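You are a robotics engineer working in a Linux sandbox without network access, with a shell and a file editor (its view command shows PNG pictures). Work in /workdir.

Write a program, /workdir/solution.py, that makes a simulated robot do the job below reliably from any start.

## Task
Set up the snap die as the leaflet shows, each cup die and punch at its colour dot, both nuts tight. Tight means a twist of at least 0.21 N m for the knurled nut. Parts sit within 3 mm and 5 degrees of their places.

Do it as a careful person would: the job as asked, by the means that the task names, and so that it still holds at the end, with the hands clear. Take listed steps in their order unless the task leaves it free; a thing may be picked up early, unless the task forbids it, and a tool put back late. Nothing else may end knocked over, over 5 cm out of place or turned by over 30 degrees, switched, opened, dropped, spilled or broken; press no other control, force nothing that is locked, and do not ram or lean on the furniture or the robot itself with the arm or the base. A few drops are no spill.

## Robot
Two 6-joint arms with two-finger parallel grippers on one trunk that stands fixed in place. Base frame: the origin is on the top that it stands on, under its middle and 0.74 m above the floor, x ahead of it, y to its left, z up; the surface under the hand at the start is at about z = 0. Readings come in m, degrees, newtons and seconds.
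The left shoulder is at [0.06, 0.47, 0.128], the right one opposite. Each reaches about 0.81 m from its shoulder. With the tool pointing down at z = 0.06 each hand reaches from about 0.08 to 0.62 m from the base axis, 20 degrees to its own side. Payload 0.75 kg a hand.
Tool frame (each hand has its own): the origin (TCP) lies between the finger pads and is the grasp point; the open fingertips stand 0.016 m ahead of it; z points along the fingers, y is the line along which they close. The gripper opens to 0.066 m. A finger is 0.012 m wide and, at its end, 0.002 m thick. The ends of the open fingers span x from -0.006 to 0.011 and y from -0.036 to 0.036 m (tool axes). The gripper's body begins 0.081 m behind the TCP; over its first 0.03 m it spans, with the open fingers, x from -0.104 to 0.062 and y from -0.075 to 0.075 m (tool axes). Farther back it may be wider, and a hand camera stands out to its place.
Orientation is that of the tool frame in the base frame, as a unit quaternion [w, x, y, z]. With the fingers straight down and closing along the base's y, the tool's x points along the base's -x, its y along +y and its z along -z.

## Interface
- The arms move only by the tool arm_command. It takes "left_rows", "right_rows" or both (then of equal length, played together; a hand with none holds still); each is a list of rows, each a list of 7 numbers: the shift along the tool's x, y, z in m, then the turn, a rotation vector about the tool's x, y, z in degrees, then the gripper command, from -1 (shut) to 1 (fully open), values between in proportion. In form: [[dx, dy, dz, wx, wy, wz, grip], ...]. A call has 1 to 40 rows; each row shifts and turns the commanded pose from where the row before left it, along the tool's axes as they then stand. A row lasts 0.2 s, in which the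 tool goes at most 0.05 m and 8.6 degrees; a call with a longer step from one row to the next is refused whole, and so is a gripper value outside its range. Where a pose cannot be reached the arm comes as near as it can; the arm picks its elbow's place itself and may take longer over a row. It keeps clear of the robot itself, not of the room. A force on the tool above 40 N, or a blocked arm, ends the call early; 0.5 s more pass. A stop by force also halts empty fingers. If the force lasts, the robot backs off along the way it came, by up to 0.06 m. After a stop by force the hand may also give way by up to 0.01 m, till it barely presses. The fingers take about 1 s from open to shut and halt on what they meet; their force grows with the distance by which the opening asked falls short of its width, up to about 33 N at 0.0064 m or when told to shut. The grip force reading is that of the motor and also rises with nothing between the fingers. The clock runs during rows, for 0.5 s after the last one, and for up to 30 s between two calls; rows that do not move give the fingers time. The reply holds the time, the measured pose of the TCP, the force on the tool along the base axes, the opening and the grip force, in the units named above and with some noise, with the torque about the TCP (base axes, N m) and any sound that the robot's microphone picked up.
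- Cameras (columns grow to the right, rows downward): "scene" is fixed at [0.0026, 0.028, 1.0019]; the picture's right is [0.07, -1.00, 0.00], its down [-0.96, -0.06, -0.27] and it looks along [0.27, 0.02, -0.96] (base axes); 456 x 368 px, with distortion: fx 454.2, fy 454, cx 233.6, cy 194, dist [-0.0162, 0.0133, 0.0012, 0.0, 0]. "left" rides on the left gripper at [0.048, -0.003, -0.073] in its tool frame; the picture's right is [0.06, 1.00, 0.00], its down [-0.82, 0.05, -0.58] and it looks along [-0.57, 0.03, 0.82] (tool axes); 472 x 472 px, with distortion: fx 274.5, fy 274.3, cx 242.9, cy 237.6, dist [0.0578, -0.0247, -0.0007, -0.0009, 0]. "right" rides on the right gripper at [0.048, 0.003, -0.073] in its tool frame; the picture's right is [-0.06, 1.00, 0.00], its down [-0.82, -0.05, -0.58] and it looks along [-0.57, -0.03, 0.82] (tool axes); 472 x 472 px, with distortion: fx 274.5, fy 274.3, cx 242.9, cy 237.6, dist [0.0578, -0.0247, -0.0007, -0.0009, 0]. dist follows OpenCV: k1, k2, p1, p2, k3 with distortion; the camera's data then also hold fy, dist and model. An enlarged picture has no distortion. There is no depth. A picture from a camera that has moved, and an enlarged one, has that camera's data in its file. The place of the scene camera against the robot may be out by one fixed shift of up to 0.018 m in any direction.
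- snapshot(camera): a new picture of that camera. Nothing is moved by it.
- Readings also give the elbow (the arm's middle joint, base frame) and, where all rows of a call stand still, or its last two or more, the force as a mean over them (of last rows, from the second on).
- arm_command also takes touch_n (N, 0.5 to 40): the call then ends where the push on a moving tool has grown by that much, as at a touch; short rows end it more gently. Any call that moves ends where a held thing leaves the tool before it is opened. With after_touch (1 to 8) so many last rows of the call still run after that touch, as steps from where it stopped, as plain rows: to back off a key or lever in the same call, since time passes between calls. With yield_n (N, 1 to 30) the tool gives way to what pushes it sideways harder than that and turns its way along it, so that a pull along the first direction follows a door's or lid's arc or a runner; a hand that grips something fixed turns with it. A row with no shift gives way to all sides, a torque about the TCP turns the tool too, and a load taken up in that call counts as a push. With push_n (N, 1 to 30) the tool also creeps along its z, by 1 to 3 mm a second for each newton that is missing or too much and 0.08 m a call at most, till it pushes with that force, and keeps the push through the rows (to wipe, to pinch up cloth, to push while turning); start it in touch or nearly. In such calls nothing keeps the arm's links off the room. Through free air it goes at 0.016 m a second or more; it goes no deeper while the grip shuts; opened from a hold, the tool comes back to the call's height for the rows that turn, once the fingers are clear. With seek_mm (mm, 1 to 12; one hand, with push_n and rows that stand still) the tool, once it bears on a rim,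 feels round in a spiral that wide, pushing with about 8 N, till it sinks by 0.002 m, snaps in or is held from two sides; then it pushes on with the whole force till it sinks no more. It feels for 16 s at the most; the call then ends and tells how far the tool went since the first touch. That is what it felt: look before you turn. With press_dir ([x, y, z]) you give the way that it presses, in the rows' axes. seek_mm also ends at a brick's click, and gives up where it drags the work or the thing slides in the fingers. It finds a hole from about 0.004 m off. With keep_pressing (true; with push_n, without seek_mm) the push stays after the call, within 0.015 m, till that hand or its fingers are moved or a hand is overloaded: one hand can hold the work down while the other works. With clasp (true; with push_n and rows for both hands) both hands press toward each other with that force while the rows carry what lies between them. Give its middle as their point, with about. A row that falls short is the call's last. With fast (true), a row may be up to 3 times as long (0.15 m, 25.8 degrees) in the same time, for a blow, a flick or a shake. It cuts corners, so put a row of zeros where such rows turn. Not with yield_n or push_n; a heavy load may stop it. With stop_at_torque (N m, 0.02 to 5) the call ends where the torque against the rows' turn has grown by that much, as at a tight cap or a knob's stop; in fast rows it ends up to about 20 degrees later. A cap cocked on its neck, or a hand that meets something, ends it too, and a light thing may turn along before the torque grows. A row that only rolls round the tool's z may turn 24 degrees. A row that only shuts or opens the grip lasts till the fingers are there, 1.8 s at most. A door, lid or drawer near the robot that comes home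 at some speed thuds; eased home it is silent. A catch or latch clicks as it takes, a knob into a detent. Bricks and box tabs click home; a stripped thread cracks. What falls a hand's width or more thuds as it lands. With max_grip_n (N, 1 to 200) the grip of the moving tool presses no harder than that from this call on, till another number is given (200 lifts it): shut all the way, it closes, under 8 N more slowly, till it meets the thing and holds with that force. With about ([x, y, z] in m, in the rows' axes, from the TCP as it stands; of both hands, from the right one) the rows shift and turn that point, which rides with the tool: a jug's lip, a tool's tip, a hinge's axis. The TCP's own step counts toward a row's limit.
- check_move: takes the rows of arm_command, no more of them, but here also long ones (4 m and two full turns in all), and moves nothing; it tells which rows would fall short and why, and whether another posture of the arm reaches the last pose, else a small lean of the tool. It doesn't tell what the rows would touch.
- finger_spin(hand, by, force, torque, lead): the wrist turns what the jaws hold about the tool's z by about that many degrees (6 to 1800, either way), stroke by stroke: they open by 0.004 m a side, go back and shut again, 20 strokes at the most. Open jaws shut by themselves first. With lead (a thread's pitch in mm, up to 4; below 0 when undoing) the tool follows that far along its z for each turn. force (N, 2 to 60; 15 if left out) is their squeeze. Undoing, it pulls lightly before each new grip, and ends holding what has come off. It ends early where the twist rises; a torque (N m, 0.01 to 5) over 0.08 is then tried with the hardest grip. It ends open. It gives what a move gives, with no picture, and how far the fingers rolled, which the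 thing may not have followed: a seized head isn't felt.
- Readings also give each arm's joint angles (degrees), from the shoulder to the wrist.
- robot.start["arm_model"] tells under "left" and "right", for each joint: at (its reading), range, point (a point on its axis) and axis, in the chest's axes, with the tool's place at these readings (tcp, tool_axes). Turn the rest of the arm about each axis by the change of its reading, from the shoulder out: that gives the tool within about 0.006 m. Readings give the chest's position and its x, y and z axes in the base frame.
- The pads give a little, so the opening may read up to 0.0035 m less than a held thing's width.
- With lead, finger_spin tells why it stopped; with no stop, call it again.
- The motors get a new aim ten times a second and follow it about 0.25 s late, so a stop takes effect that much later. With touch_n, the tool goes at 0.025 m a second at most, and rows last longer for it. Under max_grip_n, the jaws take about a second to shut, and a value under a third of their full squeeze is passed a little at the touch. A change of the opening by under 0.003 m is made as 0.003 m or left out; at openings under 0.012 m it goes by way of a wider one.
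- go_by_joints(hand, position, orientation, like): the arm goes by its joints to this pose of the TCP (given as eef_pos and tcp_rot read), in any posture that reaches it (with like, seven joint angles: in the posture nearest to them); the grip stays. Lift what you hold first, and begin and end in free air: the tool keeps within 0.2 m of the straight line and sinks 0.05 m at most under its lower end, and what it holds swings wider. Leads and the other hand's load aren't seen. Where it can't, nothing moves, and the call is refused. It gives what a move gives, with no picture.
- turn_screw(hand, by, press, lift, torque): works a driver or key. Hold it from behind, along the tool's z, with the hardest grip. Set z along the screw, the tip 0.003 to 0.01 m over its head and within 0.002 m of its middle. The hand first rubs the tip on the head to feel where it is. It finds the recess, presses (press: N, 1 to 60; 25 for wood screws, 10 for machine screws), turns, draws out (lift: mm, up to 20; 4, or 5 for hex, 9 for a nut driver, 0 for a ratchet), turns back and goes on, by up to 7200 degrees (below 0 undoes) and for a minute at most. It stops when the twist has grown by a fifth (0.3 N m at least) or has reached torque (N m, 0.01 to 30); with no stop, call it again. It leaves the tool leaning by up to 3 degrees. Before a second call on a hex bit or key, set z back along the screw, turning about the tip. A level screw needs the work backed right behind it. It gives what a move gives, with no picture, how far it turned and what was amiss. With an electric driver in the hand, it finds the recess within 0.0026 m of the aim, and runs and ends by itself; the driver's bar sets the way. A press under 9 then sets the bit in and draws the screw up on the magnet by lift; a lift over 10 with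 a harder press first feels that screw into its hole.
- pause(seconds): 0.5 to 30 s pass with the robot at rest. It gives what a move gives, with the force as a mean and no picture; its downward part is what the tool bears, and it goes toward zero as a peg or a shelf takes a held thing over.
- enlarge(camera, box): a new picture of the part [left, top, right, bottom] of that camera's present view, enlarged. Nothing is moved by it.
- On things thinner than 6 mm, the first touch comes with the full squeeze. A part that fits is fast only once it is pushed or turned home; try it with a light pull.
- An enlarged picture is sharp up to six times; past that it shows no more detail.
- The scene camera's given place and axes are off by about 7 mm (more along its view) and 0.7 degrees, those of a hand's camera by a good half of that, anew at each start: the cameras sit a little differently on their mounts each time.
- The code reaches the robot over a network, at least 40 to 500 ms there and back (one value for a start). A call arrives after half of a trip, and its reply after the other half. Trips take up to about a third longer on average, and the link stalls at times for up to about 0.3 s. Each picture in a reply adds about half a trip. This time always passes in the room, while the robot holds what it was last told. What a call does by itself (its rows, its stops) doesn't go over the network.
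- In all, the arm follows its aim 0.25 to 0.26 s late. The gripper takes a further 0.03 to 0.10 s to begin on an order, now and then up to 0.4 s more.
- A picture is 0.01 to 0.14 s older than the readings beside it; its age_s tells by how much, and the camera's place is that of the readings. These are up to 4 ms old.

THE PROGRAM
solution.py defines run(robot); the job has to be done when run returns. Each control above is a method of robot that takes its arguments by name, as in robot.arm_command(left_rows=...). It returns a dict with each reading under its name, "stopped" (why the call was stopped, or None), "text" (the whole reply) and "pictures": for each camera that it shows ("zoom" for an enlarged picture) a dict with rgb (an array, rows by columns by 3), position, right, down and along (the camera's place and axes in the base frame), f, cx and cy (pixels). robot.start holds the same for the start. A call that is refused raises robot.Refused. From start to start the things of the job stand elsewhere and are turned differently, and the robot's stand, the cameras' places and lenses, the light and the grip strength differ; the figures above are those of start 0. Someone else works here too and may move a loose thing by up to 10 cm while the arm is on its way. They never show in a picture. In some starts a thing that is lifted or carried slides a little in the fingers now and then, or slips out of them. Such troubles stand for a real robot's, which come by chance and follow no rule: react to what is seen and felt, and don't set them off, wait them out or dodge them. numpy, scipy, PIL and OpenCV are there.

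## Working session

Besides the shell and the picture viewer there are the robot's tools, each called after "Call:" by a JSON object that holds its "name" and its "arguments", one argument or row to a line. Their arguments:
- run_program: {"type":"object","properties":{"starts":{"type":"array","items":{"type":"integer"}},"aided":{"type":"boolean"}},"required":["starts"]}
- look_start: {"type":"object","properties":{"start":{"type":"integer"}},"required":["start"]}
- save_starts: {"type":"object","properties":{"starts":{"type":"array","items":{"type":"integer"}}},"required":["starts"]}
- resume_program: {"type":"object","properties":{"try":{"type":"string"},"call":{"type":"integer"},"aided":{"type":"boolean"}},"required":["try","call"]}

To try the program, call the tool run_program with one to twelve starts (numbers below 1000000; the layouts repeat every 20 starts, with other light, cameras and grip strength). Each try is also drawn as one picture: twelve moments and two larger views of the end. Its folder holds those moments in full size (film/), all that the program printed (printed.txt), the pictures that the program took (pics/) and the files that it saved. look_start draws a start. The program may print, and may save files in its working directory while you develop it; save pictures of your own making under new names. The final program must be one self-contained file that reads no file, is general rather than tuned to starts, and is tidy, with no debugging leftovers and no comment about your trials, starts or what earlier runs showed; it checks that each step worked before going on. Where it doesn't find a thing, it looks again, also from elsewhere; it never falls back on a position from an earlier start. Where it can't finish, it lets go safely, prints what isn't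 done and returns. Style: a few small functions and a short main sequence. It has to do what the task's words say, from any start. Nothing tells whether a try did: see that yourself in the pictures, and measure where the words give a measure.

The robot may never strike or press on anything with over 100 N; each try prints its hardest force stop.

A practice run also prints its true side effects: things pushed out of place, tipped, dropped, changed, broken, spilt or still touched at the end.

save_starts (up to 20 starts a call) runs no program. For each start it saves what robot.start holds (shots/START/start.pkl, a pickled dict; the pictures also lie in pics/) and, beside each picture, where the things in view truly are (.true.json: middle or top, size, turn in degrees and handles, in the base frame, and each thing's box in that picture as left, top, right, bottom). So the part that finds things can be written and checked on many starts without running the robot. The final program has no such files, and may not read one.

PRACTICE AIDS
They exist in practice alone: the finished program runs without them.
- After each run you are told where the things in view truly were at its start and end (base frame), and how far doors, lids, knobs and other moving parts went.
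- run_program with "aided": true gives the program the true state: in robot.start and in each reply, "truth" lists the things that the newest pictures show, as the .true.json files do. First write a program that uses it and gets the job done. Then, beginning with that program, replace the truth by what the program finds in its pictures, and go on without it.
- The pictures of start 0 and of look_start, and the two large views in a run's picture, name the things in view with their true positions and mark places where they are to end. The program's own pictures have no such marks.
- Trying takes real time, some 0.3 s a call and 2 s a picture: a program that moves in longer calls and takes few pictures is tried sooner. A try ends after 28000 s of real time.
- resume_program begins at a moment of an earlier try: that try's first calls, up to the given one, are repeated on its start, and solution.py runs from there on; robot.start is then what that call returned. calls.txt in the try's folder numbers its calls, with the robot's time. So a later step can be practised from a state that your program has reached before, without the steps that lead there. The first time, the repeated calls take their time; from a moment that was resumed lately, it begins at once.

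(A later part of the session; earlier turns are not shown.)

```bash
cd /workdir && cat src/g_bench.py src/d_find.py
```

```text
# ---------------------------------------------------------------- looking at the bench

# Places (x, y, z, heading, lean) of the left hand; the right hand takes their mirror images.
PARKING = (-90, 370, 200, -30, 0)
BOLSTER_LOOKS = [(-45, 130, 200, -55, 0), (50, 90, 160, -130, 0), (-10, 70, 150, -80, 10), (10, 70, 150, -10, -10)]
SURVEY_LOOKS = [(-140, 100, 210, 0, -15), (-140, 220, 170, -100, -15), (60, 300, 170, -60, -15),
                (-40, 260, 170, 0, -10), (-100, 300, 170, 20, -15), (-40, 320, 170, -130, 0)]
FURTHER_LOOKS = [(-150, 300, 190, 0, 0), (-170, 330, 170, -100, 0), (80, 220, 170, -150, 0), (60, 140, 170, -20, 0),
                 (-120, 120, 170, -140, 0), (-190, 200, 190, -40, 0)]
COLOURS = ("red", "yellow", "green")


class Bench:
    """What is known of the scene: the die as far as it is built, its pose, the loose parts and the arms."""

    def __init__(self, robot):
        self.arms = [Arm(robot, side) for side in ("left", "right")]
        self.die, self.base, self.parked, self.dots = list(BOLSTER), np.eye(4), set(), {}
        self.loose = ([Part("punch plate", "dark"), Part("edge guide", "yellow")]
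                      + [Part("spring", "blue") for _ in POST_YS] + [Part("punch", colour) for colour in COLOURS]
                      + [Part("nut", "yellow") for _ in POST_YS] + [Part("cup die", colour) for colour in COLOURS])

    def loose_things(self, but=None):
        return [(part.solids, part.pose) for part in self.loose if part is not but and part.pose is not None]

    def things(self, but=None):
        return SURROUNDINGS + [(HOLDERS, np.eye(4)), (self.die, self.base)] + self.loose_things(but)

    def covered(self, view, but=None):
        for solids, pose in self.things(but):
            view.cover(solids, pose)
        return view

    def clearance(self, poses, jaws):
        points, room = hand_points(jaws)
        return (distances(self.things(), np.array([apply(pose, points) for pose in poses])) - room).min()

    def go(self, arm, goal, jaws):
        """Moves the empty hand: straight if that is short and clear, else over everything."""
        self.make_way_for(arm)
        path = between(arm.pose(), goal, 10, 5)
        if len(path) < 12 and self.clearance(path, max(jaws, arm.jaws)) > 2 and max(map(arm.strain, path)) < np.inf:
            arm.jaws = jaws
            arm.approach(goal)
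        else:
            arm.travel(goal, jaws)

    def visit(self, arm, goal):
        """Goes to a pose high above everything; tells whether the hand got there."""
        for _ in range(2):
            try:
                arm.travel(goal, FULL_OPENING)
                return True
            except Trouble as trouble:
                print(f"{arm.side} arm: {trouble}")
        return False

    def park(self, arm):
        if arm not in self.parked and self.visit(arm, mirrored(arm, PARKING)):
            self.parked.add(arm)

    def make_way_for(self, arm):
        self.park(self.arms[arm.side == "left"])
        self.parked.discard(arm)

    def picture_from(self, arm, goal):
        self.make_way_for(arm)
        self.visit(arm, goal)
        return arm.picture()

    def learn_from(self, arm, picture, search=False):
        """Improves the arm's calibration if the picture shows enough of the die."""
        view = arm.view_of(picture)
        fits = [fit_edges([view], self.die, np.eye(4), np.repeat((5, 1.5), 3))] + ([search_bolster(view)] if search else [])
        fit = max(fits, key=lambda fit: fit.merit)
        note("learn", arm.side, fit.share, fit.merit, amounts_of(fit.pose), quiet=True)  #D
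        if fit.share > .45 and fit.merit > 40:
            arm.calibration.learn(picture["reading"], inv(fit.pose) @ view.camera @ inv(arm.mount), fit.information)

    def calibrate(self, arm):
        """Looks at the bolster from several sides; returns the pictures."""
        pictures = []
        for spot in BOLSTER_LOOKS + FURTHER_LOOKS[3:]:
            if len(arm.calibration.sightings) < len(BOLSTER_LOOKS):
                pictures.append(self.picture_from(arm, mirrored(arm, spot)))
                self.learn_from(arm, pictures[-1], search=True)
        if len(arm.calibration.sightings) < 3:
            raise Trouble("the bolster was not found")
        arm.mount = fit_fingers(pictures, arm.mount, arm.opening)
        arm.calibration.sightings.clear()
        for picture in pictures:
            self.learn_from(arm, picture, search=True)
        grey = np.array(list(product((10, 15, 35), (-60, -20, 0, 20, 60), [BOLSTER_TOP])), float)
        shades = np.vstack([sample(view.rgb, view.pixels(grey)[None])[0][view.shows(grey)]
                            for view in map(arm.view_of, pictures)])
        arm.white = np.median(shades / shades.mean(1, keepdims=True), 0)
        return pictures

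    def take_bearings(self, arm, view):
        """Refits the die's pose, for it is loose and may creep; tells whether the view shows enough of it."""
        for solids, pose in self.loose_things() + ([(arm.held.solids, arm.pose() @ arm.grasp)] if arm.held else []):
            view.cover(solids, pose)
        starts = [np.eye(4), shift(x=3), shift(x=-3), shift(y=3), shift(y=-3), turn(z=3), turn(z=-3)]
        level = shift(z=-self.base[2, 3]) @ self.base
        fit = max((fit_edges([view], self.die, level @ start, (2, 2, 1, .05, .05, 1)) for start in starts),
                  key=lambda fit: fit.merit - 2 * norm(amounts_of(inv(self.base) @ fit.pose)))
        note("die", fit.share, fit.merit, amounts_of(fit.pose)); shot(view, self.die, fit.pose, "die")  #D
        if fit.share > .4 and fit.merit > 15:
            self.base = shift(*fit.pose[:3, 3]) @ turn(z=amounts_of(fit.pose)[5])
        return fit.share > .4 and fit.merit > 15

    def read_dots(self, views):
        """Gives each colour the hole whose dot shows it."""
        votes = {colour: sum(sample(view.paint(colour), view.pixels(DOTS)[None])[0] * view.shows(DOTS)
                             for view in views) for colour in COLOURS}
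        order = max(permutations(range(3)), key=lambda order: sum(votes[c][i] for c, i in zip(COLOURS, order)))
        self.dots = {colour: DIE_YS[index] for colour, index in zip(COLOURS, order)}

    def find(self, views):
        """Gives poses to the missing parts that the views show, the surest first."""
        missing = [part for part in self.loose if part.pose is None]
        views = [self.covered(view) for view in views]
        kinds = {part.name: part for part in missing}
        found = [(sighting, name) for name, part in kinds.items() for sighting in sightings(views, part)]
        for (score, pose), name in sorted(found, key=lambda entry: -entry[0].score):
            part = next((part for part in missing if part.name == name and part.pose is None), None)
            if part and score > .33 and overlap_in(views, part, pose) > .33:
                part.pose = pose
                for view in views:
                    view.cover(part.solids, pose, 2, 30)
                note("find", name, score, truth_error(self, part, pose), quiet=True)  #D

    def survey(self):
        """Calibrates both arms, reads the colour dots and finds the parts."""
        pictures = []
        for arm in self.arms:
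            taken = self.calibrate(arm)
            for spot in SURVEY_LOOKS:
                taken.append(self.picture_from(arm, mirrored(arm, spot)))
                self.learn_from(arm, taken[-1])
            pictures += [(arm, picture) for picture in taken]
        views = [arm.view_of(picture) for arm, picture in pictures]
        self.read_dots(views)
        self.find(views)

    def search(self, part):
        """Looks for a part that is not where it was: around its last place, then all over."""
        arms = sorted(self.arms, key=lambda arm: -arm.sign * part.last_place[1])
        near = [shift(*part.last_place[:2], 170) @ turn(z=heading) @ shift(x=-back) @ hand_pose((0, 0, 0), 0, -10)
                for heading, back in product((0, -70, 70, 140, -140), (10, 60))]
        rounds = [(arm, sorted((pose for pose in near if arm.strain(pose) < 1.5 and self.clearance([pose], FULL_OPENING) > 8),
                               key=arm.strain)[:6:2]) for arm in arms]
        rounds += [(arm, [mirrored(arm, spot) for spot in spots]) for arm, spots in
                   product(arms, (SURVEY_LOOKS + BOLSTER_LOOKS[:2], FURTHER_LOOKS + BOLSTER_LOOKS[2:]))]
        for arm, poses in rounds:
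            if part.pose is None:
                self.find([arm.view_of(self.picture_from(arm, pose)) for pose in poses])
        if part.pose is None:
            raise Trouble("it was not found")


def mirrored(arm, spot):
    x, y, z, heading, lean = spot
    return hand_pose((x, y * arm.sign, z), heading * arm.sign, lean)


# ---------------------------------------------------------------- finding parts

WORK_AREA = np.array([(-290, -425), (205, 470)])
Match = namedtuple("Match", "overlap shown pose")
Sighting = namedtuple("Sighting", "score pose")


def glare(view, pixels):
    """How much each pixel of a window outshines the window's rim, as polished brass may."""
    green = sample(view.rgb, pixels)[..., 1]
    rim = np.percentile(np.r_[green[0], green[-1], green[:, 0], green[:, -1]], 90)
    return ramp(green - max(float(rim), 185), 6, 18)


def match_paint(view, part, pose, slack):
    """Slides the part, level and by up to slack, to where its colours best cover the picture's."""
    middle = part.middle(pose)
    depth = view.depths(middle)
    if not 30 < depth < 520 or abs(view.pixels(middle) - view.size / 2).max() > view.size[0] * .7:
        return Match(0, 0, pose)
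    scale = view.focus[0] / depth
    corners = np.clip(view.pixels(apply(pose, part.body.corners())), -150, view.size + 150)
    low, high = corners.min(0) - 4 * scale, corners.max(0) + 4 * scale
    step = max(1, np.sqrt(np.prod(high - low)) / (36 if part.body.round else 70))
    depths, spare = view.cast(part.solids, pose, pixel_grid(low, high, step)), int(slack * scale / step + .5)
    front = depths <= depths.min(0, initial=1e6)
    painted, lid = (np.float32(front[[solid.paint == paint for solid in part.solids]].any(0)) * weight
                    for paint, weight in ((part.colour, 1), ("lid", .6)))
    around = cv2.dilate(painted, np.ones((3, 3)), iterations=int(2.5 * scale / step + 1))
    pixels = low + step * pixel_grid((-spare, -spare), np.add(painted.shape[::-1], spare), 1)
    level = (middle[2] + part.body.half[2] - view.camera[2, 3]) / np.minimum(view.rays(pixels)[..., 2], -1e-3)
    valid = np.float32(sample(view.free_depth, pixels, cv2.INTER_NEAREST) > np.minimum(level, depth + 100) - 3)
    seen, steel = (sample(view.paint(paint), pixels) * valid for paint in (part.colour, "lid"))
    if part.kind in ("nut", "edge guide"):
        seen = np.maximum(seen, .85 * glare(view, pixels) * valid)
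    size = [next_fast_len(length, True) for length in valid.shape]
    pictures, shapes = rfft2(np.float32([seen, steel, valid]), size), rfft2([painted, lid, around], size).conj()
    sums = irfft2(pictures[[0, 1, 2, 2, 0]] * shapes[[0, 1, 0, 1, 2]], size)
    both, lids, shown, lids_shown, near = np.maximum(sums[:, :2 * spare + 1, :2 * spare + 1], 0)
    area = painted.sum() + lid.sum() + 1
    overlap = (both + np.minimum(lids, 4 * both)) / (.8 * (shown + lids_shown) + .2 * area + near - both)
    best = np.unravel_index(overlap.argmax(), overlap.shape)
    place = view.point_at(view.pixels(middle) + step * (np.array(best[::-1]) - spare), middle[2])
    return Match(float(overlap[best]), float(shown[best] / max(painted.sum(), 150 * (scale / step) ** 2)),
                 shift(*place - middle) @ pose)


def patches(view, colour, around, radius):
    """The middle pixel of each patch of that colour within radius that could belong to a part."""
    _, _, boxes, pixels = cv2.connectedComponentsWithStats(np.uint8((view.paint(colour) > .5) & (view.free_depth > 0)))
    for box, pixel in zip(boxes[1:], pixels[1:]):
        place = view.point_at(pixel, 25)
        area = box[cv2.CC_STAT_AREA] * (view.depths(place) / view.focus[0]) ** 2
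        if (30 < area < (220 if colour == "dark" else 4000) and norm(place - view.camera[:3, 3]) < 420
                and norm(view.point_at(pixel, BOLSTER_TOP) - DOTS, axis=1).min() > 6
                and norm(place[:2] - around[:2]) < radius and view.shows(view.point_at(pixel, 100)[None])[0]
                and (abs(place[:2] - WORK_AREA.mean(0)) < np.ptp(WORK_AREA, axis=0) / 2 + 30).all()):
            yield pixel


def resting_poses(view, part, attitude, pixel):
    """Where the part, turned like this and with its middle on the pixel's ray, could rest."""
    middle = part.middle(attitude)
    height = middle[2] - part.bottom(attitude)
    places, overhang = [view.point_at(pixel, height)], 2 if part.body.round else np.array([30, 60])
    if (abs(places[0] - BOARD.middle)[:2] < BOARD.half[:2] - 10).all():
        places = []
    for solid in SUPPORTS:
        place = view.point_at(pixel, height + solid.middle[2] + solid.half[2])
        if (abs(place - solid.middle)[:2] < solid.half[:2] + overhang).all():
            places.append(place)
    return [shift(*place - middle) @ attitude for place in places or [view.point_at(pixel, height)]]


def rough_poses(view, part, pixels):
    """The poses of the part that best explain these patches of colour."""
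    if part.kind == "punch plate":
        for a, b in combinations([view.point_at(pixel, 30) for pixel in pixels], 2):
            if abs(norm(a - b) - 34) < 5:
                lying = turn(z=np.degrees(np.arctan2(*(a - b)[1::-1])) - 90) @ shift(z=-16)
                yield from (match_paint(view, part, shift(*hole) @ lying, 3) for hole in (a, b))
        return
    for pixel in pixels:
        matches = sorted((match_paint(view, part, pose, 8 if part.body.round else 32) for attitude in part.attitudes()
                          for pose in resting_poses(view, part, attitude, pixel)), key=lambda match: -match.overlap)
        upright = [match for match in matches if slant(match.pose) < 1]
        for match in upright[:2] + [match for match in matches if slant(match.pose) > 1][:2]:
            yield match_paint(view, part, match.pose, 5)


def best_tilt(view, part, pose):
    """Fits the part; a bar may be propped up or lie on its side."""
    frame = pose @ shift(*part.body.middle)
    if part.body.round:
        return fit_edges([view], part.solids, pose, (4, 4, 2.5, 6, 6, 6), frame=frame)
    tilts = [(0, 0), (0, 20), (0, -20)] + [(9, 0), (-9, 0), (0, 90)] * (part.kind == "edge guide")
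    starts = [part.tilted(pose, *tilt) for tilt in tilts]
    starts += [pose @ shift(y=y, z=z) for y in (-3, 3) for z in (-4, 4)]
    return max((fit_edges([view], part.solids, start, np.full(6, 5), (8, 6, 4, 3, 2, 2), frame)
                for start in starts), key=lambda fit: fit.merit)


def overlap_in(views, part, pose):
    """How well the views that show this place bear out that the part is there, from 0 to 1."""
    matches = [match_paint(view, part, pose, 3) for view in views]
    weights = [match.shown * ramp(norm(part.middle(pose) - view.camera[:3, 3]), 520, 150) ** 2
               for match, view in zip(matches, views)]
    return np.dot(weights, [match.overlap for match in matches]) / (sum(weights) + .1)


def rate(views, part, fit):
    return Sighting(overlap_in(views, part, fit.pose) * (.5 + .8 * fit.share), fit.pose)


def sightings(views, part, around=np.zeros(2), radius=600):
    """All the places within radius where the views show something like the part, the best first."""
    found = []
    for view in views:
        known = [view.pixels(part.middle(pose)) for score, pose in found if score > .7]
        fresh = [pixel for pixel in patches(view, part.colour, around, radius)
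                 if all(norm(pixel - other) > 10 for other in known)]
        for match in rough_poses(view, part, fresh):
            place = part.middle(match.pose)
            if (match.overlap > .3 and (np.clip(place[:2], *WORK_AREA) == place[:2]).all()
                    and BOLSTER[0].distance(apply(match.pose, part.points)).min() > -6):
                found.append(rate(views, part, best_tilt(view, part, match.pose)))
    return sorted(found, key=lambda sighting: -sighting.score)


def track(view, part, slack):
    """The part, refitted near its last pose."""
    pose = match_paint(view, part, part.pose, slack).pose
    return rate([view], part, fit_edges([view], part.solids, pose, (3, 3, 1.5, 2, 2, 2), frame=shift(*part.middle(pose))))


def settled(view, part, pose):
    """Takes a part that nearly stands square or nearly rests on something to do so exactly."""
    up = np.eye(3)[abs(pose[2, :3]).argmax()] * np.sign(pose[2, :3])
    lean = np.cross(pose[:3, :3] @ up, (0, 0, 1))
    square = norm(lean) < (.13 * abs(up[2]) if part.body.round else .035)
    attitude = motion(np.r_[0, 0, 0, np.degrees(lean) * square]) @ pose_of(pose[:3, :3], 0)
    rest = min(resting_poses(view, part, attitude, view.pixels(part.middle(pose))),
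               key=lambda rest: norm(part.middle(rest) - part.middle(pose)))
    if norm(part.middle(rest) - part.middle(pose)) > 7 or not (square or part.body.round):
        return shift(z=max(0, -part.bottom(pose))) @ pose
    tilt = .2 if square else 2
    return fit_edges([view], part.solids, rest, (3, 3, .4, tilt, tilt, 3), (4, 3, 2, 2), shift(*part.middle(rest))).pose
```

```bash
cd /workdir && cat src/b_view.py src/c_model.py; cat dev.py build.py ed.py lg.sh
```

```text
# ---------------------------------------------------------------- pictures

def finger_edges(opening):
    """For each finger, the corners of its outline as the hand's camera sees it (tool frame)."""
    corners = np.array([[24, 32.6, -60], [8.1, 2.4, 16], [8.1, 0, 16], [-1.5, 0, 16], [-27.3, 6.6, -60]])
    return [(corners + (0, opening / 2, 0)) * (1, side, 1) for side in (1, -1)]


class View:
    """A hand camera's picture, freed of distortion, with the camera's pose in the world."""

    HUES = {"red": (2, 17, .42), "yellow": (46, 16, .57), "green": (125, 34, .28), "blue": (222, 25, .28)}

    def __init__(self, picture, camera, white=1):
        self.camera, self.white, self.paints = camera, np.float32(white), {}
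        self.focus = np.array([picture["f"], picture["fy"]])
        self.centre = np.array([picture["cx"], picture["cy"]])
        self.size = np.array(picture["rgb"].shape[1::-1])
        lens = np.vstack([np.c_[np.diag(self.focus), self.centre], (0, 0, 1)])
        source, _ = cv2.initUndistortRectifyMap(lens, np.array(picture["dist"], float), None, lens,
                                                tuple(self.size), cv2.CV_32FC2)
        rgb = cv2.remap(np.float32(picture["rgb"]), source, None, cv2.INTER_CUBIC, None, cv2.BORDER_REPLICATE)
        self.rgb = cv2.GaussianBlur(np.clip(rgb, 0, 255), (0, 0), .8)
        self.tones = np.log(self.rgb + 25)
        self.free_depth = np.float32(((source > 2) & (source < self.size - 3)).all(2)) * 2000

    def paint(self, colour):
        """How much each pixel has that colour, from 0 to 1."""
        if colour not in self.paints:
            hue, saturation, value = cv2.split(cv2.cvtColor(self.rgb / self.white, cv2.COLOR_RGB2HSV))
            if colour == "lid":
                self.paints[colour] = ramp(saturation + .06 * ramp(abs(hue - 105), 45, 30), .2, .1)
            elif colour == "dark":
                around = cv2.morphologyEx(value, cv2.MORPH_CLOSE, np.ones((41, 41)))
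                self.paints[colour] = ramp(value / (around + 1), .75, .55)
            else:
                middle, spread, least = self.HUES[colour]
                least -= .14 * ramp(hue, 47, 52) if colour == "yellow" else 0
                least -= .14 * ramp(abs((hue + 180) % 360 - 180), 14, 9)
                self.paints[colour] = (ramp(abs((hue - middle + 180) % 360 - 180), spread + 3, spread - 3)
                                       * ramp(saturation, least - .06, least + .06) * ramp(value, 10, 25))
        return self.paints[colour]

    def depths(self, points):
        return (points - self.camera[:3, 3]) @ self.camera[:3, 2]

    def pixels(self, points):
        seen = apply(inv(self.camera), points)
        return self.centre + self.focus * seen[..., :2] / np.maximum(seen[..., 2:], 1e-3)

    def rays(self, pixels):
        flat = (np.asarray(pixels, float) - self.centre) / self.focus
        return np.concatenate([flat, np.ones(flat.shape[:-1] + (1,))], -1) @ self.camera[:3, :3].T

    def point_at(self, pixel, height):
        """Where the ray through the pixel passes this height."""
        ray, eye = self.rays(pixel), self.camera[:3, 3]
        return eye + ray * (height - eye[2]) / min(ray[2], -1e-3)

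    def cast(self, solids, pose, pixels, margin=0):
        """The depth at which each solid shows at each of the pixels."""
        eye, rays = apply(inv(pose), self.camera[:3, 3]), self.rays(pixels.reshape(-1, 2)) @ pose[:3, :3]
        return np.array([solid.entry(eye, rays, margin) for solid in solids]).reshape(-1, *pixels.shape[:2])

    def mask_fingers(self, tool, opening):
        fingers = np.zeros(self.free_depth.shape, np.uint8)
        for corners, x in zip(finger_edges(opening), (2000, -2000)):
            outline = np.vstack([self.pixels(apply(tool, corners)), (x, 2000)])
            cv2.fillPoly(fingers, [np.int32(outline.round())], 1)
        self.free_depth[cv2.dilate(fingers, np.ones((7, 7), np.uint8)) > 0] = 0

    def cover(self, solids, pose, margin=1, nearer=0):
        """Notes that these solids hide what lies behind them."""
        for solid in solids:
            corners = self.pixels(apply(pose, solid.corners()))
            low, high = (np.int32(np.clip(end, 0, self.size)) for end in (corners.min(0) - 9, corners.max(0) + 9))
            if (high > low).all() and not solid.flat:
                window = self.free_depth[low[1]:high[1], low[0]:high[0]]
                np.minimum(window, self.cast([solid], pose, pixel_grid(low, high, 1), margin)[0] - nearer, out=window)

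    def shows(self, points):
        """Which points are in the picture and behind neither a finger nor a known thing."""
        depths = self.depths(points)
        return (depths > 10) & (depths - 4 < sample(self.free_depth, self.pixels(points)[None], cv2.INTER_NEAREST)[0])

    def nearest_edges(self, pixels, normals, reach):
        """The offset along each normal to the strongest edge nearby, and that edge's strength."""
        steps = np.arange(-reach - 1, reach + 1.1, .5)
        lines = pixels[:, None] + steps[:, None] * normals[:, None]
        along = (normals[:, ::-1] * (1, -1))[:, None]
        profile = sum(sample(self.tones, lines + k * along) for k in (-1, 0, 1)) / 3
        slope = norm(profile[:, 2:] - profile[:, :-2], axis=2)
        before, here, after, steps = slope[:, :-2], slope[:, 1:-1], slope[:, 2:], steps[2:-2]
        peaks = np.where((here >= before) & (here >= after), here, 0)
        best = np.arange(len(pixels)), (peaks * np.exp(-(steps / reach) ** 2)).argmax(1)
        bend = np.minimum(before[best] - 2 * here[best] + after[best], -1e-9)
        return steps[best[1]] + np.clip(.25 * (before[best] - after[best]) / bend, -.5, .5), peaks[best]


def sample(image, pixels, method=cv2.INTER_LINEAR):
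    return cv2.remap(image, np.float32(np.clip(pixels, -99, 9999)), None, method)


def pixel_grid(low, high, step):
    return np.dstack(np.meshgrid(np.arange(low[0], high[0], step), np.arange(low[1], high[1], step)))


def visible_edges(view, solids, pose):
    eye = apply(inv(pose), view.camera[:3, 3])
    outlines = [solid.outline(eye) for solid in solids
                if not solid.flat or abs(eye[2] - solid.middle[2]) > .25 * norm(eye - solid.middle)]
    points, directions = map(np.vstack, zip(*outlines))
    clear = view.shows(apply(pose, points))
    for solid in solids:
        if not solid.flat:
            clear &= solid.entry(eye, points - eye, -.2) > 1
        elif solid.paint == "lid":
            clear &= solid.entry(eye, points - eye) > .995
    return points[clear], directions[clear]


def edge_equations(view, points, directions, pose, reach):
    """For each edge point: how its pixel moves as pose does, how far off it is, how strong the edge is."""
    places = apply(pose, points)
    pixels = view.pixels(places)
    tangents = view.pixels(places + .01 * directions @ pose[:3, :3].T) - pixels
    normals = tangents[:, ::-1] * (1, -1) / (norm(tangents, axis=1, keepdims=True) + 1e-12)
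    slope = np.c_[normals * view.focus, -(normals * (pixels - view.centre)).sum(1)] / view.depths(places)[:, None]
    slope = slope @ view.camera[:3, :3].T @ pose[:3, :3]
    return np.c_[slope, np.radians(np.cross(points, slope))], *view.nearest_edges(pixels, normals, reach)


Fit = namedtuple("Fit", "pose information share merit")


def fit_edges(views, solids, pose, doubt, reaches=(7, 5, 3, 2, 2), frame=None, edges=visible_edges):
    """Moves pose onto the edges in the views. It is good to about doubt along and about the frame's axes."""
    first, into = pose, np.eye(4) if frame is None else inv(frame) @ pose
    scaled = np.kron(np.eye(2), into[:3, :3])
    scaled[:3, 3:] = np.radians(np.cross(into[:3, 3], into[:3, :3].T).T)
    scaled /= np.array(doubt)[:, None]
    prior = scaled.T @ scaled
    for reach in reaches:
        found = [(view, *edges(view, solids, pose)) for view in views]
        found = [edge_equations(*entry, pose, reach) for entry in found if len(entry[1])]
        if not found:
            return Fit(first, np.zeros((6, 6)), 0, 0)
        slopes, offsets, strengths = map(np.concatenate, zip(*found))
        trust, strayed, step = np.clip(strengths / .06 - .25, 0, 1), amounts_of(inv(first) @ pose), np.zeros(6)
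        for width in np.array([1, .5, .3, .25, .25]) * reach:
            weights = trust / (1 + ((offsets - slopes @ step) / width) ** 2) / max(1, width) ** 2
            information = slopes.T @ (slopes * weights[:, None])
            step = np.linalg.solve(information + prior, slopes.T @ (weights * offsets) - prior @ strayed)
        pose = pose @ motion(step)
    met = trust * np.exp(-(offsets - slopes @ step) ** 2)
    return Fit(pose, information, met.mean(), (met - .3).sum())


def spot_maps(tones):
    """How much each millimetre of a top view looks like a dark hole and like a colour dot."""
    soft = cv2.GaussianBlur(tones, (0, 0), 1)
    middle = cv2.GaussianBlur(tones, (0, 0), 1.8)
    steps = np.array([middle - np.roll(soft, (round(9 * np.cos(a)), round(9 * np.sin(a))), (0, 1))
                      for a in np.arange(8) * np.pi / 4])
    spots = [np.clip((steps @ np.float32(mix)).min(0), 0, .5)
             for mix in ((-.33, -.33, -.33), (1, -1, 0), (-1, 1, 0), (0, 1, -1))]
    return [cv2.dilate(cv2.GaussianBlur(spot, (0, 0), 1.5), np.ones((3, 3)))
            for spot in (spots[0], np.max(spots[1:], 0))]


def search_bolster(view):
    """Looks over a wide patch for the three holes and dots, then fits the bolster's edges."""
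    grid = np.stack(np.meshgrid(np.arange(-130, 131), np.arange(-200, 201), [BOLSTER_TOP], indexing="ij"), -1)
    pixels = view.pixels(grid[:, :, 0])
    hole, dot = spot_maps(sample(view.tones, pixels))
    marks = np.array([(x, y, BOLSTER_TOP) for x in (DIE_X, DOT_X) for y in DIE_YS], float)
    trials = []
    for yaw, deep, wide in product(range(-12, 13, 3), (.9, 1, 1.1), (.88, .94, 1, 1.06, 1.12)):
        cells = np.int32(apply(turn(z=yaw), marks * (deep, wide, 1))[:, :2].round())
        score = sum(np.roll(spots, -cell, (0, 1)) for spots, cell in zip([hole] * 3 + [dot] * 3, cells))
        trials.append((score.max(), (cells + np.unravel_index(score.argmax(), score.shape)) % score.shape))
    cells = max(trials, key=lambda trial: trial[0])[1]
    rough, seen = shift(*(grid[(*cells[1], 0)] - marks[1])), pixels[tuple(cells.T)]
    step = least_squares(lambda x: np.r_[(view.pixels(apply(rough @ motion(x), marks)) - seen).ravel(),
                                         x / np.repeat((20, 3.5), 3)], np.zeros(6), loss="soft_l1").x
    tilts = [shift(z=BOLSTER_TOP) @ turn(x, y) @ shift(z=-BOLSTER_TOP)
             for x, y in ((0, 0), (3, 0), (-3, 0), (0, 3), (0, -3))]
    return max((fit_edges([view], BOLSTER, rough @ motion(step) @ tilt, np.repeat((30, 8), 3), (8, 5, 3, 2, 2, 2))
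                for tilt in tilts), key=lambda fit: fit.merit)


def fit_fingers(pictures, mount, opening):
    """The camera's true pose in the tool frame, from the dark fingers that stay put in all its pictures."""
    view = View(dict(pictures[0], rgb=np.max([picture["rgb"] for picture in pictures], 0)), mount)
    points, directions, inward = [], [], []
    for corners in finger_edges(opening):
        for a, b, part, count in ((1, 0, .36, 16), (2, 3, 1, 8), (3, 4, .47, 16)):
            line = corners[b] - corners[a]
            points.append(corners[a] + np.outer((np.arange(count) + .5) / count * part, line))
            directions.append(np.tile(line / norm(line), (count, 1)))
            across = (view.pixels(corners[a] + .2 * line) - view.pixels(corners[a]))[::-1] * (1, -1)
            across *= np.sign(across @ (view.pixels(corners.mean(0)) - view.pixels(corners[a]))) / norm(across)
            inward.append(np.tile(across, (count, 1)))
    points, directions, inward = map(np.vstack, (points, directions, inward))
    offsets = np.array(list(product(np.arange(-14, 14.1), repeat=3)))
    pixels, light = view.pixels(points + offsets[:, None]), view.tones.mean(2)
    contrast = np.clip(sample(light, pixels - 3 * inward) - sample(light, pixels + 3 * inward), -.3, .5).mean(1)
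    fit = fit_edges([view], None, shift(*offsets[contrast.argmax()]), np.repeat((5, .1), 3), (4, 3, 2, 2),
                    edges=lambda *_: (points, directions))
    return inv(fit.pose) @ mount if fit.share > .5 else mount


# ---------------------------------------------------------------- the arm's geometry

UPPER_ARM, UPPER_ARM_BEND, FOREARM, HAND = 305.94, 11.31, 300, 200
JOINT_LOW, JOINT_HIGH = np.array([(-150, -60, 36, -110, 15, -162), (150, 66, 165, 110, 121, 162)])


def joints_for(shoulder, reading):
    """The six joint angles for a tool pose in the base frame, elbow up; stretched out if it is too far."""
    x, y, z = wrist = reading[:3, 3] - HAND * reading[:3, 2] - shoulder
    cosine = np.clip((wrist @ wrist - UPPER_ARM ** 2 - FOREARM ** 2) / (2 * UPPER_ARM * FOREARM), -1, 1)
    elbow, waist = np.arccos(cosine), np.arctan2(y, x)
    upper = np.arctan2(np.hypot(x, y), z) - np.arctan2(FOREARM * np.sin(elbow), UPPER_ARM + FOREARM * cosine)
    hand = (turn(y=-np.degrees(upper + elbow)) @ turn(z=-np.degrees(waist)) @ reading)[:3, :3]
    angles = waist, upper, elbow, np.arctan2(hand[1, 2], hand[0, 2]), np.arccos(hand[2, 2]), \
        np.arctan2(hand[2, 1], -hand[2, 0])
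    return np.degrees(angles) + (0, -UPPER_ARM_BEND, UPPER_ARM_BEND, 0, 0, 0)


def links_for(shoulder, angles):
    """The frame of each joint and, last, that of the tool."""
    frames, frame = [], shift(*shoulder)
    links = (0, 0, 0), (60, 0, 300), (0, 0, 200), (0, 0, 100), (0, 0, 100), (0, 0, 100)
    for angle, axis, link in zip(angles, "zyyzyz", links):
        frames.append(frame)
        frame = frame @ turn(**{axis: angle}) @ shift(*link)
    return np.array(frames + [frame])


class Calibration:
    """Turns the arm's readings into true world poses. It learns from views of the bolster how far the
    joints are offset, how they sag, how the hand sits on the wrist and where the robot stands."""

    DOUBT = np.r_[1.5, 1.5, 1.5, 3, 1.5, 1.5,  .3, .3, 1.5, 1.5,  .5, .5, .5, .4, .4, .4,  15, 100, 3, .3, .3, 1]
    BOLSTER_AHEAD = 315

    def __init__(self, shoulder):
        self.shoulder, self.errors, self.sightings = shoulder, np.zeros(len(self.DOUBT)), []

    def true_pose(self, reading, errors=None, chain=None):
        errors = self.errors if errors is None else errors
        places, axes, torques = chain or self.chain(reading)
        pose = shift(-self.BOLSTER_AHEAD) @ motion(errors[16:])
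        for place, axis, angle in zip(places, axes, errors[:6] + torques * np.r_[0, errors[6:10], 0]):
            rotation = cv2.Rodrigues(axis * np.radians(angle))[0]
            pose = pose @ pose_of(rotation, place - rotation @ place)
        return pose @ reading @ motion(errors[10:16])

    def chain(self, reading):
        """Each joint's place, axis and the torque of the arm's weight on it."""
        frames = links_for(self.shoulder, joints_for(self.shoulder, reading))
        places, axes = frames[:6, :3, 3], frames[range(6), :3, (2, 1, 1, 2, 1, 2)]
        middles = (places + np.vstack([places[1:], places[5:]])) / 2
        weights = np.array([0, .8, .6, .4, .3, .7])[:, None] * .0098
        moments = np.array([(weights * (middles - places[j]))[j:].sum(0) for j in range(6)])
        return places, axes, moments[:, 0] * axes[:, 1] - moments[:, 1] * axes[:, 0]

    def rough_reading(self, pose):
        return shift(self.BOLSTER_AHEAD - self.errors[16], -self.errors[17]) @ pose

    def reading_for(self, pose):
        reading = self.rough_reading(pose)
        for _ in range(3):
            reading = reading @ inv(self.true_pose(reading)) @ pose
        return reading

    def learn(self, reading, pose, information):
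        """Takes in one more sighting: at this reading the tool was seen to stand at pose."""
        spread = inv(information + np.eye(6) * 1e-4) + np.diag(np.repeat((.5, .15), 3) ** 2)
        self.sightings.append((reading, self.chain(reading), inv(pose), np.linalg.cholesky(inv(spread)).T))

        def misfit(scaled):
            return np.concatenate([scaled] + [
                weight @ amounts_of(self.true_pose(read, scaled * self.DOUBT, chain) @ back)
                for read, chain, back, weight in self.sightings])

        self.errors = self.DOUBT * least_squares(misfit, self.errors / self.DOUBT, loss="soft_l1", f_scale=2,
                                                 max_nfev=8).x



# ---- development helpers
import pickle, time, traceback
np.set_printoptions(precision=1, suppress=True, linewidth=200)
DEV = dict(calls=[], t=0, truth=None, shots=0, log=[])
def note(*a, quiet=False):
    f = lambda x: '%.2f' % x if isinstance(x, (float, np.floating)) else '[' + ' '.join('%.1f' % v for v in x) + ']' if isinstance(x, np.ndarray) else str(x)
    line = '%d/%.0f ' % (len(DEV['calls']), DEV['t']) + ' '.join(map(f, a))
    if DEV.get('replay'): print(line)
    else: open('log.txt', 'a').write(line + '\n')
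def other_text(r):
    return ' / '.join(l for l in r['text'].split('\n') if not l.startswith(('left_', 'right_', 'time_s', 'chest', 'left joints', 'right joints')))
class Watch:
    def __init__(s, robot): s.robot = robot; s.start = robot.start; s.Refused = robot.Refused; DEV['start'] = robot.start; s.keep(robot.start)
    def keep(s, r):
        DEV['t'] = r.get('time_s', DEV['t'])
        T = r.get('truth'); T = (T['things'] if isinstance(T, dict) else T) or []
        if T and r.get('pictures'):
            DEV['truth'] = T
            for t in T:
                if t['name'] == 'die bolster' and 'B' not in DEV: DEV['B'] = np.array(t['centre']) * [1000, 1000, 0]
    def __getattr__(s, name):
        def call(**k):
            r = getattr(s.robot, name)(**k); s.keep(r)
            c = dict(r); c['pictures'] = {n: dict(p, rgb=cv2.imencode('.jpg', p['rgb'], [1, 97, cv2.IMWRITE_JPEG_SAMPLING_FACTOR, cv2.IMWRITE_JPEG_SAMPLING_FACTOR_444])[1]) for n, p in r.get('pictures', {}).items()}
            DEV['calls'].append((name, k, c))
            if name == 'arm_command' and (other_text(r) or r['stopped']) and 'seek_mm' not in k and 'touch_n' not in k: note('  >>', r['stopped'], other_text(r)[:300])
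            if len(DEV['calls']) % 100 == 0: finish()
            return r
        return call
def watch(robot): return Watch(robot)
def finish():
    if not DEV.get('replay'): pickle.dump((DEV['start'], DEV['calls']), open('calls.pkl', 'wb'))
NM = {'cup die': 'cup die', 'punch': 'snap punch', 'nut': 'knurled nut', 'spring': 'die spring', 'edge guide': 'edge guide', 'punch plate': 'punch plate'}
HT = {'cup die': 25, 'punch': 50, 'spring': 45, 'nut': 14, 'edge guide': 14, 'punch plate': 16}
def truth_error(bench, part, pose):
    c = apply(pose, (0, 0, HT[part.kind] / 2)); T = [t for t in DEV['truth'] or [] if t['name'] == NM[part.kind]]
    if not T or 'B' not in DEV: return 'at(%.0f %.0f %.0f) t%.0f' % (*c, slant(pose))
    t = min(T, key=lambda t: norm(np.array(t['centre']) * 1000 - DEV['B'] - c))
    return 'E(%.1f %.1f %.1f) t%.0f:%d' % (*(c - np.array(t['centre']) * 1000 + DEV['B']), slant(pose), t['tilt'])
def truth_held(bench, arm): return truth_error(bench, arm.held, arm.pose() @ arm.grasp)
def shot(view, part, pose, tag):
    solids = getattr(part, 'solids', part); n = len(DEV['calls'])
    if not len(visible_edges(view, solids, pose)[0]): im = cv2.resize(np.uint8(view.rgb[::-1, ::-1, ::-1]), (400, 400))
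    else: im = overlay(view, [(solids, pose)], 3, pad=25, size=400)
    cv2.putText(im, f'{n} {tag}', (3, 16), 0, .6, (0, 0, 255), 2)
    cv2.imwrite(DEV.get('replay', '') + f's{n:04d}_{tag}.jpg', im)
def overlay(view,items,scale=3,box=None,pad=12,size=None):
    im=cv2.resize(np.uint8(view.rgb[...,::-1]),None,fx=scale,fy=scale,interpolation=cv2.INTER_CUBIC); U=[]
    for k,(solids,pose) in enumerate(items):
        P,_=visible_edges(view,solids,pose)
        if not len(P): continue
        u=view.pixels(apply(pose,P)); U.append(u)
        for p in u: cv2.circle(im,tuple(np.int32(((p+.5)*scale-.5)*16)),14,[(255,0,255),(255,255,0),(0,0,255)][k%3],-1,cv2.LINE_AA,4)
    if box is None and U:
        U=np.vstack(U); c=(U.min(0)+U.max(0))/2; r=(U.max(0)-U.min(0)).max()/2+pad; box=[*(c-r),*(c+r)]
    if box is not None:
        x0,y0,x1,y1=np.int32(np.array(box)*scale); b=400*scale
        im=cv2.copyMakeBorder(im,b,b,b,b,cv2.BORDER_CONSTANT)[y0+b:y1+b,x0+b:x1+b]
    im=im[::-1,::-1].copy()
    return cv2.resize(im,(size,size),interpolation=cv2.INTER_AREA) if size else im
# build.py dev|final [python lines for dev]
import sys,glob,re
s=''.join(open(f).read() for f in sorted(glob.glob('/workdir/src/*.py')))
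if sys.argv[1]=='final': s=''.join(l for l in s.splitlines(True) if not l.rstrip().endswith('#D'))
else: s+=open('/workdir/dev.py').read()+'\n'.join(sys.argv[2:])+'\n'
open('/workdir/solution.py','w').write(s); compile(s,'solution.py','exec')
def sub(f,a,b):
    f='/workdir/src/'+[x for x in __import__('os').listdir('/workdir/src') if x.startswith(f)][0]
    s=open(f).read(); assert s.count(a)==1,(f,s.count(a),a); open(f,'w').write(s.replace(a,b))
def cut(f,a,b,new):
    f='/workdir/src/'+[x for x in __import__('os').listdir('/workdir/src') if x.startswith(f)][0]
    s=open(f).read(); assert s.count(a)==1,(f,a); i=s.index(a); j=s.index(b,i+1) if b else len(s); open(f,'w').write(s[:i]+new+s[j:])
#!/bin/bash
# lg.sh run_start [from to] [regex]
awk -F/ -v a=${2:-0} -v b=${3:-9999} '$1>=a && $1<=b' runs/$1/log.txt | grep -v -E ' learn |  reach|>> None stops so far: [0-9]*, the hardest at [0-9]* N$' | grep -E "${4:-.}" | sed 's/stopped in row \([0-9]*\) ([a-z]* hand)/row\1/g; s/; the commanded pose is now the measured one//g; s/the left tool went since the first touch//; s/the right tool went since the first touch//; s/-0\.0\b/0/g; s/\b0\.0\b/0/g' | cut -c1-${W:-140}
```

```bash
cd /workdir && ls runs | tr '\n' ' ' | cut -c1-1500; echo; grep -l finger_spin runs/*/calls.txt 2>/dev/null | head -20; grep -h -i "spin" runs/*/log.txt runs/*/printed.txt 2>/dev/null | cut -c1-330 | head -40
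```

```text
002_start1 003_start5 004_start5 005_start5 007_start0 007_start2 007_start3 007_start5 008_start5 009_start0 009_start11 009_start14 009_start15 009_start18 009_start2 009_start21 009_start3 009_start4 009_start6 009_start8 009_start9 010_start0 010_start5 011_start5 012_start1 012_start13 012_start17 012_start19 012_start3 012_start7 013_start1 013_start19 014_start3 014_start8 015_start1 015_start3 015_start7 015_start8 016_start3 016_start7 016_start8 017_start0 017_start11 017_start2 017_start3 017_start5 017_start6 018_start0 019_start0 020_start0 

runs/012_start1/calls.txt
runs/012_start13/calls.txt
runs/012_start17/calls.txt
runs/012_start19/calls.txt
runs/012_start3/calls.txt
runs/012_start7/calls.txt
330/677 spin [-10.0 87.6 99.0] None fingers rolled: 900.0 / strokes: 7
331/752 spin [-10.4 86.6 97.0] None fingers rolled: 910.0 / strokes: 6
332/845 spin [-7.4 87.0 90.3] the twist at the wrist rose to the torque asked for fingers rolled: 395.0 / strokes: 6 / stopped: the twist at the wrist rose to the torque asked for
361/957 spin [-8.8 -86.5 91.2] None fingers rolled: 1070.0 / strokes: 7
362/1019 spin [-8.7 -86.3 85.9] None fingers rolled: 900.0 / strokes: 6
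363/1060 spin [-7.7 -84.8 89.4] the twist at the wrist rose to the torque asked for fingers rolled: 200.0 / strokes: 5 / stopped: the twist at the wrist rose to the torque asked for
345/741 spin [-12.8 85.2 106.7] the grip shut on nothing fingers rolled: 240.0 / strokes: 4 / stopped: the grip shut on nothing
368/843 spin [-8.6 -86.0 96.1] None fingers rolled: 980.0 / strokes: 6
369/904 spin [-9.4 -86.6 93.7] None fingers rolled: 900.0 / strokes: 6
370/964 spin [-6.1 -85.0 98.5] the twist at the wrist rose to the torque asked for fingers rolled: 461.0 / strokes: 5 / stopped: the twist at the wrist rose to the torque asked for
335/680 spin [-10.3 87.0 105.1] None fingers rolled: 541.0 / strokes: 8
336/752 spin [-10.8 87.7 101.3] None fingers rolled: 730.0 / strokes: 5
337/824 spin [-8.7 83.7 104.8] the grip shut on nothing fingers rolled: 463.0 / strokes: 4 / stopped: the grip shut on nothing
362/883 spin [-6.4 -87.8 105.7] the grip shut on nothing heard: thud / fingers rolled: 180.0 / strokes: 2 / stopped: the grip shut on nothing
345/715 spin [-7.4 85.6 92.8] None fingers rolled: 900.0 / strokes: 6
346/794 spin [-10.0 88.7 90.4] None fingers rolled: 720.0 / strokes: 5
347/858 spin [-8.3 87.4 88.6] None fingers rolled: 284.0 / strokes: 6
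348/889 spin [12.3 92.2 83.6] the grip shut on nothing fingers rolled: 180.0 / strokes: 2 / stopped: the grip shut on nothing
376/996 spin [-8.1 -87.2 97.8] None fingers rolled: 1070.0 / strokes: 7
377/1057 spin [-8.0 -87.8 94.8] None fingers rolled: 900.0 / strokes: 6
378/1103 spin [-7.6 -84.8 95.8] the twist at the wrist rose to the torque asked for fingers rolled: 236.0 / strokes: 5 / stopped: the twist at the wrist rose to the torque asked for
358/777 spin [-13.9 84.5 106.0] the grip shut on nothing heard: thud / stops so far: 2, the hardest at 43 N / fingers rolled: 180.0 / strokes: 2 / stopped: the grip shut on nothing
385/881 spin [-8.9 -86.5 94.8] None stops so far: 2, the hardest at 43 N / fingers rolled: 1080.0 / strokes: 7
386/941 spin [-8.9 -87.6 93.1] None stops so far: 2, the hardest at 43 N / fingers rolled: 900.0 / strokes: 6
387/996 spin [-8.0 -85.7 91.1] the twist at the wrist rose to the torque asked for stops so far: 2, the hardest at 43 N / fingers rolled: 231.0 / strokes: 5 / stopped: the twist at the wrist rose to the torque asked for
317/712 spin [-12.0 86.5 91.8] None fingers rolled: 900.0 / strokes: 6
318/781 spin [-10.3 86.1 95.5] None fingers rolled: 531.0 / strokes: 7
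319/848 spin [-10.3 87.2 95.1] None fingers rolled: 361.0 / strokes: 4
320/919 spin [1.1 79.3 102.6] it turns too hard, or the strokes slip, at about 0.31 N m fingers rolled: 381.0 / strokes: 7 / stopped: it turns too hard, or the strokes slip, at about 0.31 N m
350/1035 spin [-8.7 -86.6 91.1] None fingers rolled: 1080.0 / strokes: 7
351/1096 spin [-8.5 -86.2 89.8] None fingers rolled: 900.0 / strokes: 6
352/1138 spin [-6.5 -85.3 91.3] the twist at the wrist rose to the torque asked for fingers rolled: 225.0 / strokes: 4 / stopped: the twist at the wrist rose to the torque asked for
```

```bash
cd /workdir && cat pc.py th.py th2.py sh.py | head -70; ls *.py | tr '\n' ' '
```

```text
# pc.py run from to : print calls
import pickle,sys,numpy as np,rp
G=rp.source(); globals().update(G)
st,C=pickle.load(open('runs/'+sys.argv[1]+'/calls.pkl','rb'))
np.set_printoptions(precision=2,suppress=True,linewidth=220)
for i in range(int(sys.argv[2]),int(sys.argv[3])+1):
    n,k,r=C[i-1]
    if n!='arm_command': print(i,n); continue
    s='left' if 'left_rows' in k else 'right'; R=np.array(k[s+'_rows'])
    print(i,s,len(R),{a:b for a,b in k.items() if 'rows' not in a},'pos',np.array(r[s+'_eef_pos'])*1000,'J',np.array(r[s+'_joint angles']),'F',np.array(r[s+'_wrist_force']),'T',np.array(r[s+'_ft_torque']),r[s+'_grip_width'],other_text(r)[:330])
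    if len(sys.argv)>4: print(R*([1000]*3+[1]*4))
# th.py run name [from to]: truth history (changes only), relative to the bolster's start
import sys,pickle,numpy as np
start,calls=pickle.load(open(f'runs/{sys.argv[1]}/calls.pkl','rb'))
def T(r):
    t=r.get('truth'); return (t['things'] if isinstance(t,dict) else t) or []
B=[np.array(t['centre'])*[1000,1000,0] for t in T(start) if t['name']=='die bolster'][0]
seen=[]; a,b=(int(sys.argv[3]),int(sys.argv[4])) if len(sys.argv)>3 else (0,9999)
for i,(n,k,r) in enumerate(calls):
    if not r['pictures']: continue
    out=[]
    for t in T(r):
        if sys.argv[2] in t['name']:
            c=np.array(t['centre'])*1000-B; key=np.r_[c,t['tilt']/2,t['yaw']/1.2 if 'bolster' in t['name'] else 0]
            if not any(abs(key-s).max()<1.5 for s in seen[-8:]):
                seen.append(key); out.append('(%.0f %.0f %.0f t%d y%d)'%(*c,t['tilt'],t['yaw']))
    if out and a<=i+1<=b: print(i+1,*out,end=' | ')
print()
# th2.py run : for each cup hole, state per picture
import sys,pickle,numpy as np
start,calls=pickle.load(open(f'runs/{sys.argv[1]}/calls.pkl','rb'))
def T(r):
    t=r.get('truth'); return (t['things'] if isinstance(t,dict) else t) or []
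B=[np.array(t['centre'])*[1000,1000,0] for t in T(start) if t['name']=='die bolster'][0]
last=None
for i,(n,k,r) in enumerate(calls):
    if not r['pictures'] or i<int(sys.argv[2]): continue
    s=''
    for t in sorted(T(r),key=lambda t:-t['centre'][1]):
        if t['name']=='cup die':
            c=np.array(t['centre'])*1000-B
            if abs(c[1])<70: s+='%s%s '%('L' if c[1]>17 else 'R' if c[1]<-17 else 'M','.' if c[2]<34.5 and t['tilt']<3 else '!')
    if s: print(i+1,s.replace(' ',''),end=' | ')
print()
# sh.py folder regex [cols] [size] : montage of dev shots
import sys,glob,re,cv2,numpy as np
F=[f for d in sys.argv[1].split(',') for f in sorted(glob.glob(d+'/s0*.jpg')+glob.glob(d+'/s1*.jpg')) if re.search(sys.argv[2],f.split('/')[-1])]; c=int(sys.argv[3]) if len(sys.argv)>3 else 6; z=int(sys.argv[4]) if len(sys.argv)>4 else 300
I=[cv2.resize(cv2.imread(f),(z,z),interpolation=cv2.INTER_AREA) for f in F]
while len(I)%c: I.append(I[0]*0)
cv2.imwrite('/workdir/v/a.png',np.vstack([np.hstack(I[i:i+c]) for i in range(0,len(I),c)])); print(len(F))
aim.py build.py dev.py dl.py dv.py e2.py e3.py e4.py e5.py ed.py efit.py g1.py g2.py g3.py g4.py g5.py g6.py mkds.py mont.py pc.py replay.py rp.py sh.py show.py solution.py t1.py t10.py t11.py t12.py t13.py t14.py t15.py t16.py t17.py t18.py t19.py t2.py t20.py t21.py t3.py t4.py t5.py t6.py t7.py t8.py t9.py th.py th2.py tr.py u1.py u10.py u11.py u12.py u13.py u14.py u15.py u16.py u17.py u2.py u3.py u4.py u5.py u6.py u7.py u8.py u9.py x1.py x2.py xlib.py 
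```

```bash
cd /workdir && ./lg.sh 017_start2 195 250 | cut -c1-150 | head -70; python th.py 017_start2 'punch plate' 150 300;  python th.py 017_start2 'spring' 100 300
```

```text
197/542 inhand 0.75 64.75 [0.2 0.1 -5.0 6.5 1.8 0]
202/555 lower True [-97.4 14.3 14.0] [0 -0.1 -0.8]
204/558 == punch plate [-99.5 14.3 21.7]
206/562 inspect 0.85 0.70 E(-1.1 -1.7 0.2) t0:0
206/562 move left True 0.18 [-98.1 12.9 30.2] [-0.1 0 -1.0] [-7.9 -1.5 102.1]
208/566 track 0.72 E(-0.8 -2.0 0.3) t0:0
210/571 grasp [-0.2 -0.8 -3.2 -0.1 0.1 -0.3]
213/576 lifted 35.70 [3.5 0 22.8]
215/580 die 0.67 108.63 [1.0 0.1 0.5 0 0 0]
217/584 inhand 0.71 59.74 [0 0.1 -1.2 -0.3 -0.2 0.1]
217/584 die 0 0 [1.0 0.1 0 0 0 0]
217/584 lineup [-1.1 1.1 -12.4 0.1 0.6 -0.2] E(0 0 0.9) t1:0
221/592 inhand 0.75 65.02 [0.1 0 -1.3 0.1 0 0.2]
221/592 die 0.73 10.34 [0.4 0.1 0 0 0 -0.7]
221/592 lineup [0.2 -0.1 -1.4 -0.1 -0.3 0] E(-0.2 -0.9 0.8) t0:0
222/596 lower False [-8.3 -0.3 80.6] [2.1 -4.5 -0.2]
226/602 die 0.64 77.35 [0.3 0.7 0.7 0 0 0]
226/602 seated 0.80 0.67 [-0.4 -0.2 -3.1 -2.1 -0.4 -0.1] E(0.3 0.7 4.7) t0:3
226/602 == yellow punch [100.8 -187.1 53.2]
229/615 inspect 0.77 0.71 E(0.7 0.1 0) t0:0
229/615 move right True 0.63 [101.9 -186.2 63.9] [-0.1 0 -1.0] [-7.0 2.0 113.6]
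231/621 track 0.76 E(0.6 -0.2 0.2) t0:0
233/626 grasp [-0.8 -0.9 -2.0 0 -0.2 0.3]
235/629 lifted 20.60 [9.9 0 56.1]
237/634 inhand 0.71 30.49 [-0.2 -0.1 -0.4 0.8 -0.8 0]
237/634 die 0.52 40.70 [-0.3 0.4 -0.3 0 0 0.1]
237/634 lineup [-2.8 -1.0 -10.2 0.1 1.0 0.5] E(0.1 0.4 -1.0) t1:1
239/638 inhand 0.68 28.38 [-0.2 -0.1 -0.5 0.7 -0.6 0]
239/638 die 0.57 47.30 [-0.5 0.6 -0.8 0 0 0.1]
239/638 lineup [-0.2 0.3 -1.8 0 0.1 0.2] E(-0.3 0.2 -1.0) t0:0
240/641 lower False [-8.2 0.2 58.2] [1.0 2.3 1.7]
244/647 die 0.54 77.43 [0 0.9 -1.1 0 0 0]
244/647 seated 0.66 0.77 [-0.1 0.2 -2.8 -0.6 -0.3 0] E(0 0.9 1.9) t0:3
244/647 == green punch [44.5 -250.3 56.3]
246/655 inspect 0.81 0.75 E(-0.4 -0.2 -0.8) t0:5
246/655 move right True 1.10 [49.6 -251.2 63.2] [0 0 -1.0] [-5.7 -35.0 110.9]
248/661 track 0.66 E(-0.6 -1.0 -1.1) t0:5
197 (-102 10 50 t6 y90) | 206 (-97 16 17 t0 y90) | 215 (-59 -3 135 t1 y90) | 217 (-6 -1 131 t0 y90) | 221 (-7 1 120 t0 y90) | 226 (-8 0 80 t3 y90) | 
128 (-7 80 142 t1 y101) | 133 (-7 88 130 t30 y88) | 137 (-8 83 132 t4 y88) | 141 (-8 89 126 t31 y88) | 149 (-8 86 54 t0 y90) | 174 (-8 -87 146 t0 y88) | 176 (-8 -86 134 t1 y88) | 181 (-8 -85 54 t0 y87) | 185 (39 369 32 t0 y-58) | 
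```

```bash
cd /workdir && W=170 ./lg.sh 016_start3 0 9999 '==|stroke|seated|TROUBLE|lower' | tail -32; for s in 0 2 3 5 6 11; do echo $s $(grep '  grip' runs/017_start$s/log.txt | awk '{print $7}' | sort -n | tail -1); done
```

```text
0 33.00
2 20.10
3 20.90
5
6 33.20
11awk: fatal: cannot open file `runs/016_start3/log.txt' for reading: No such file or directory
```

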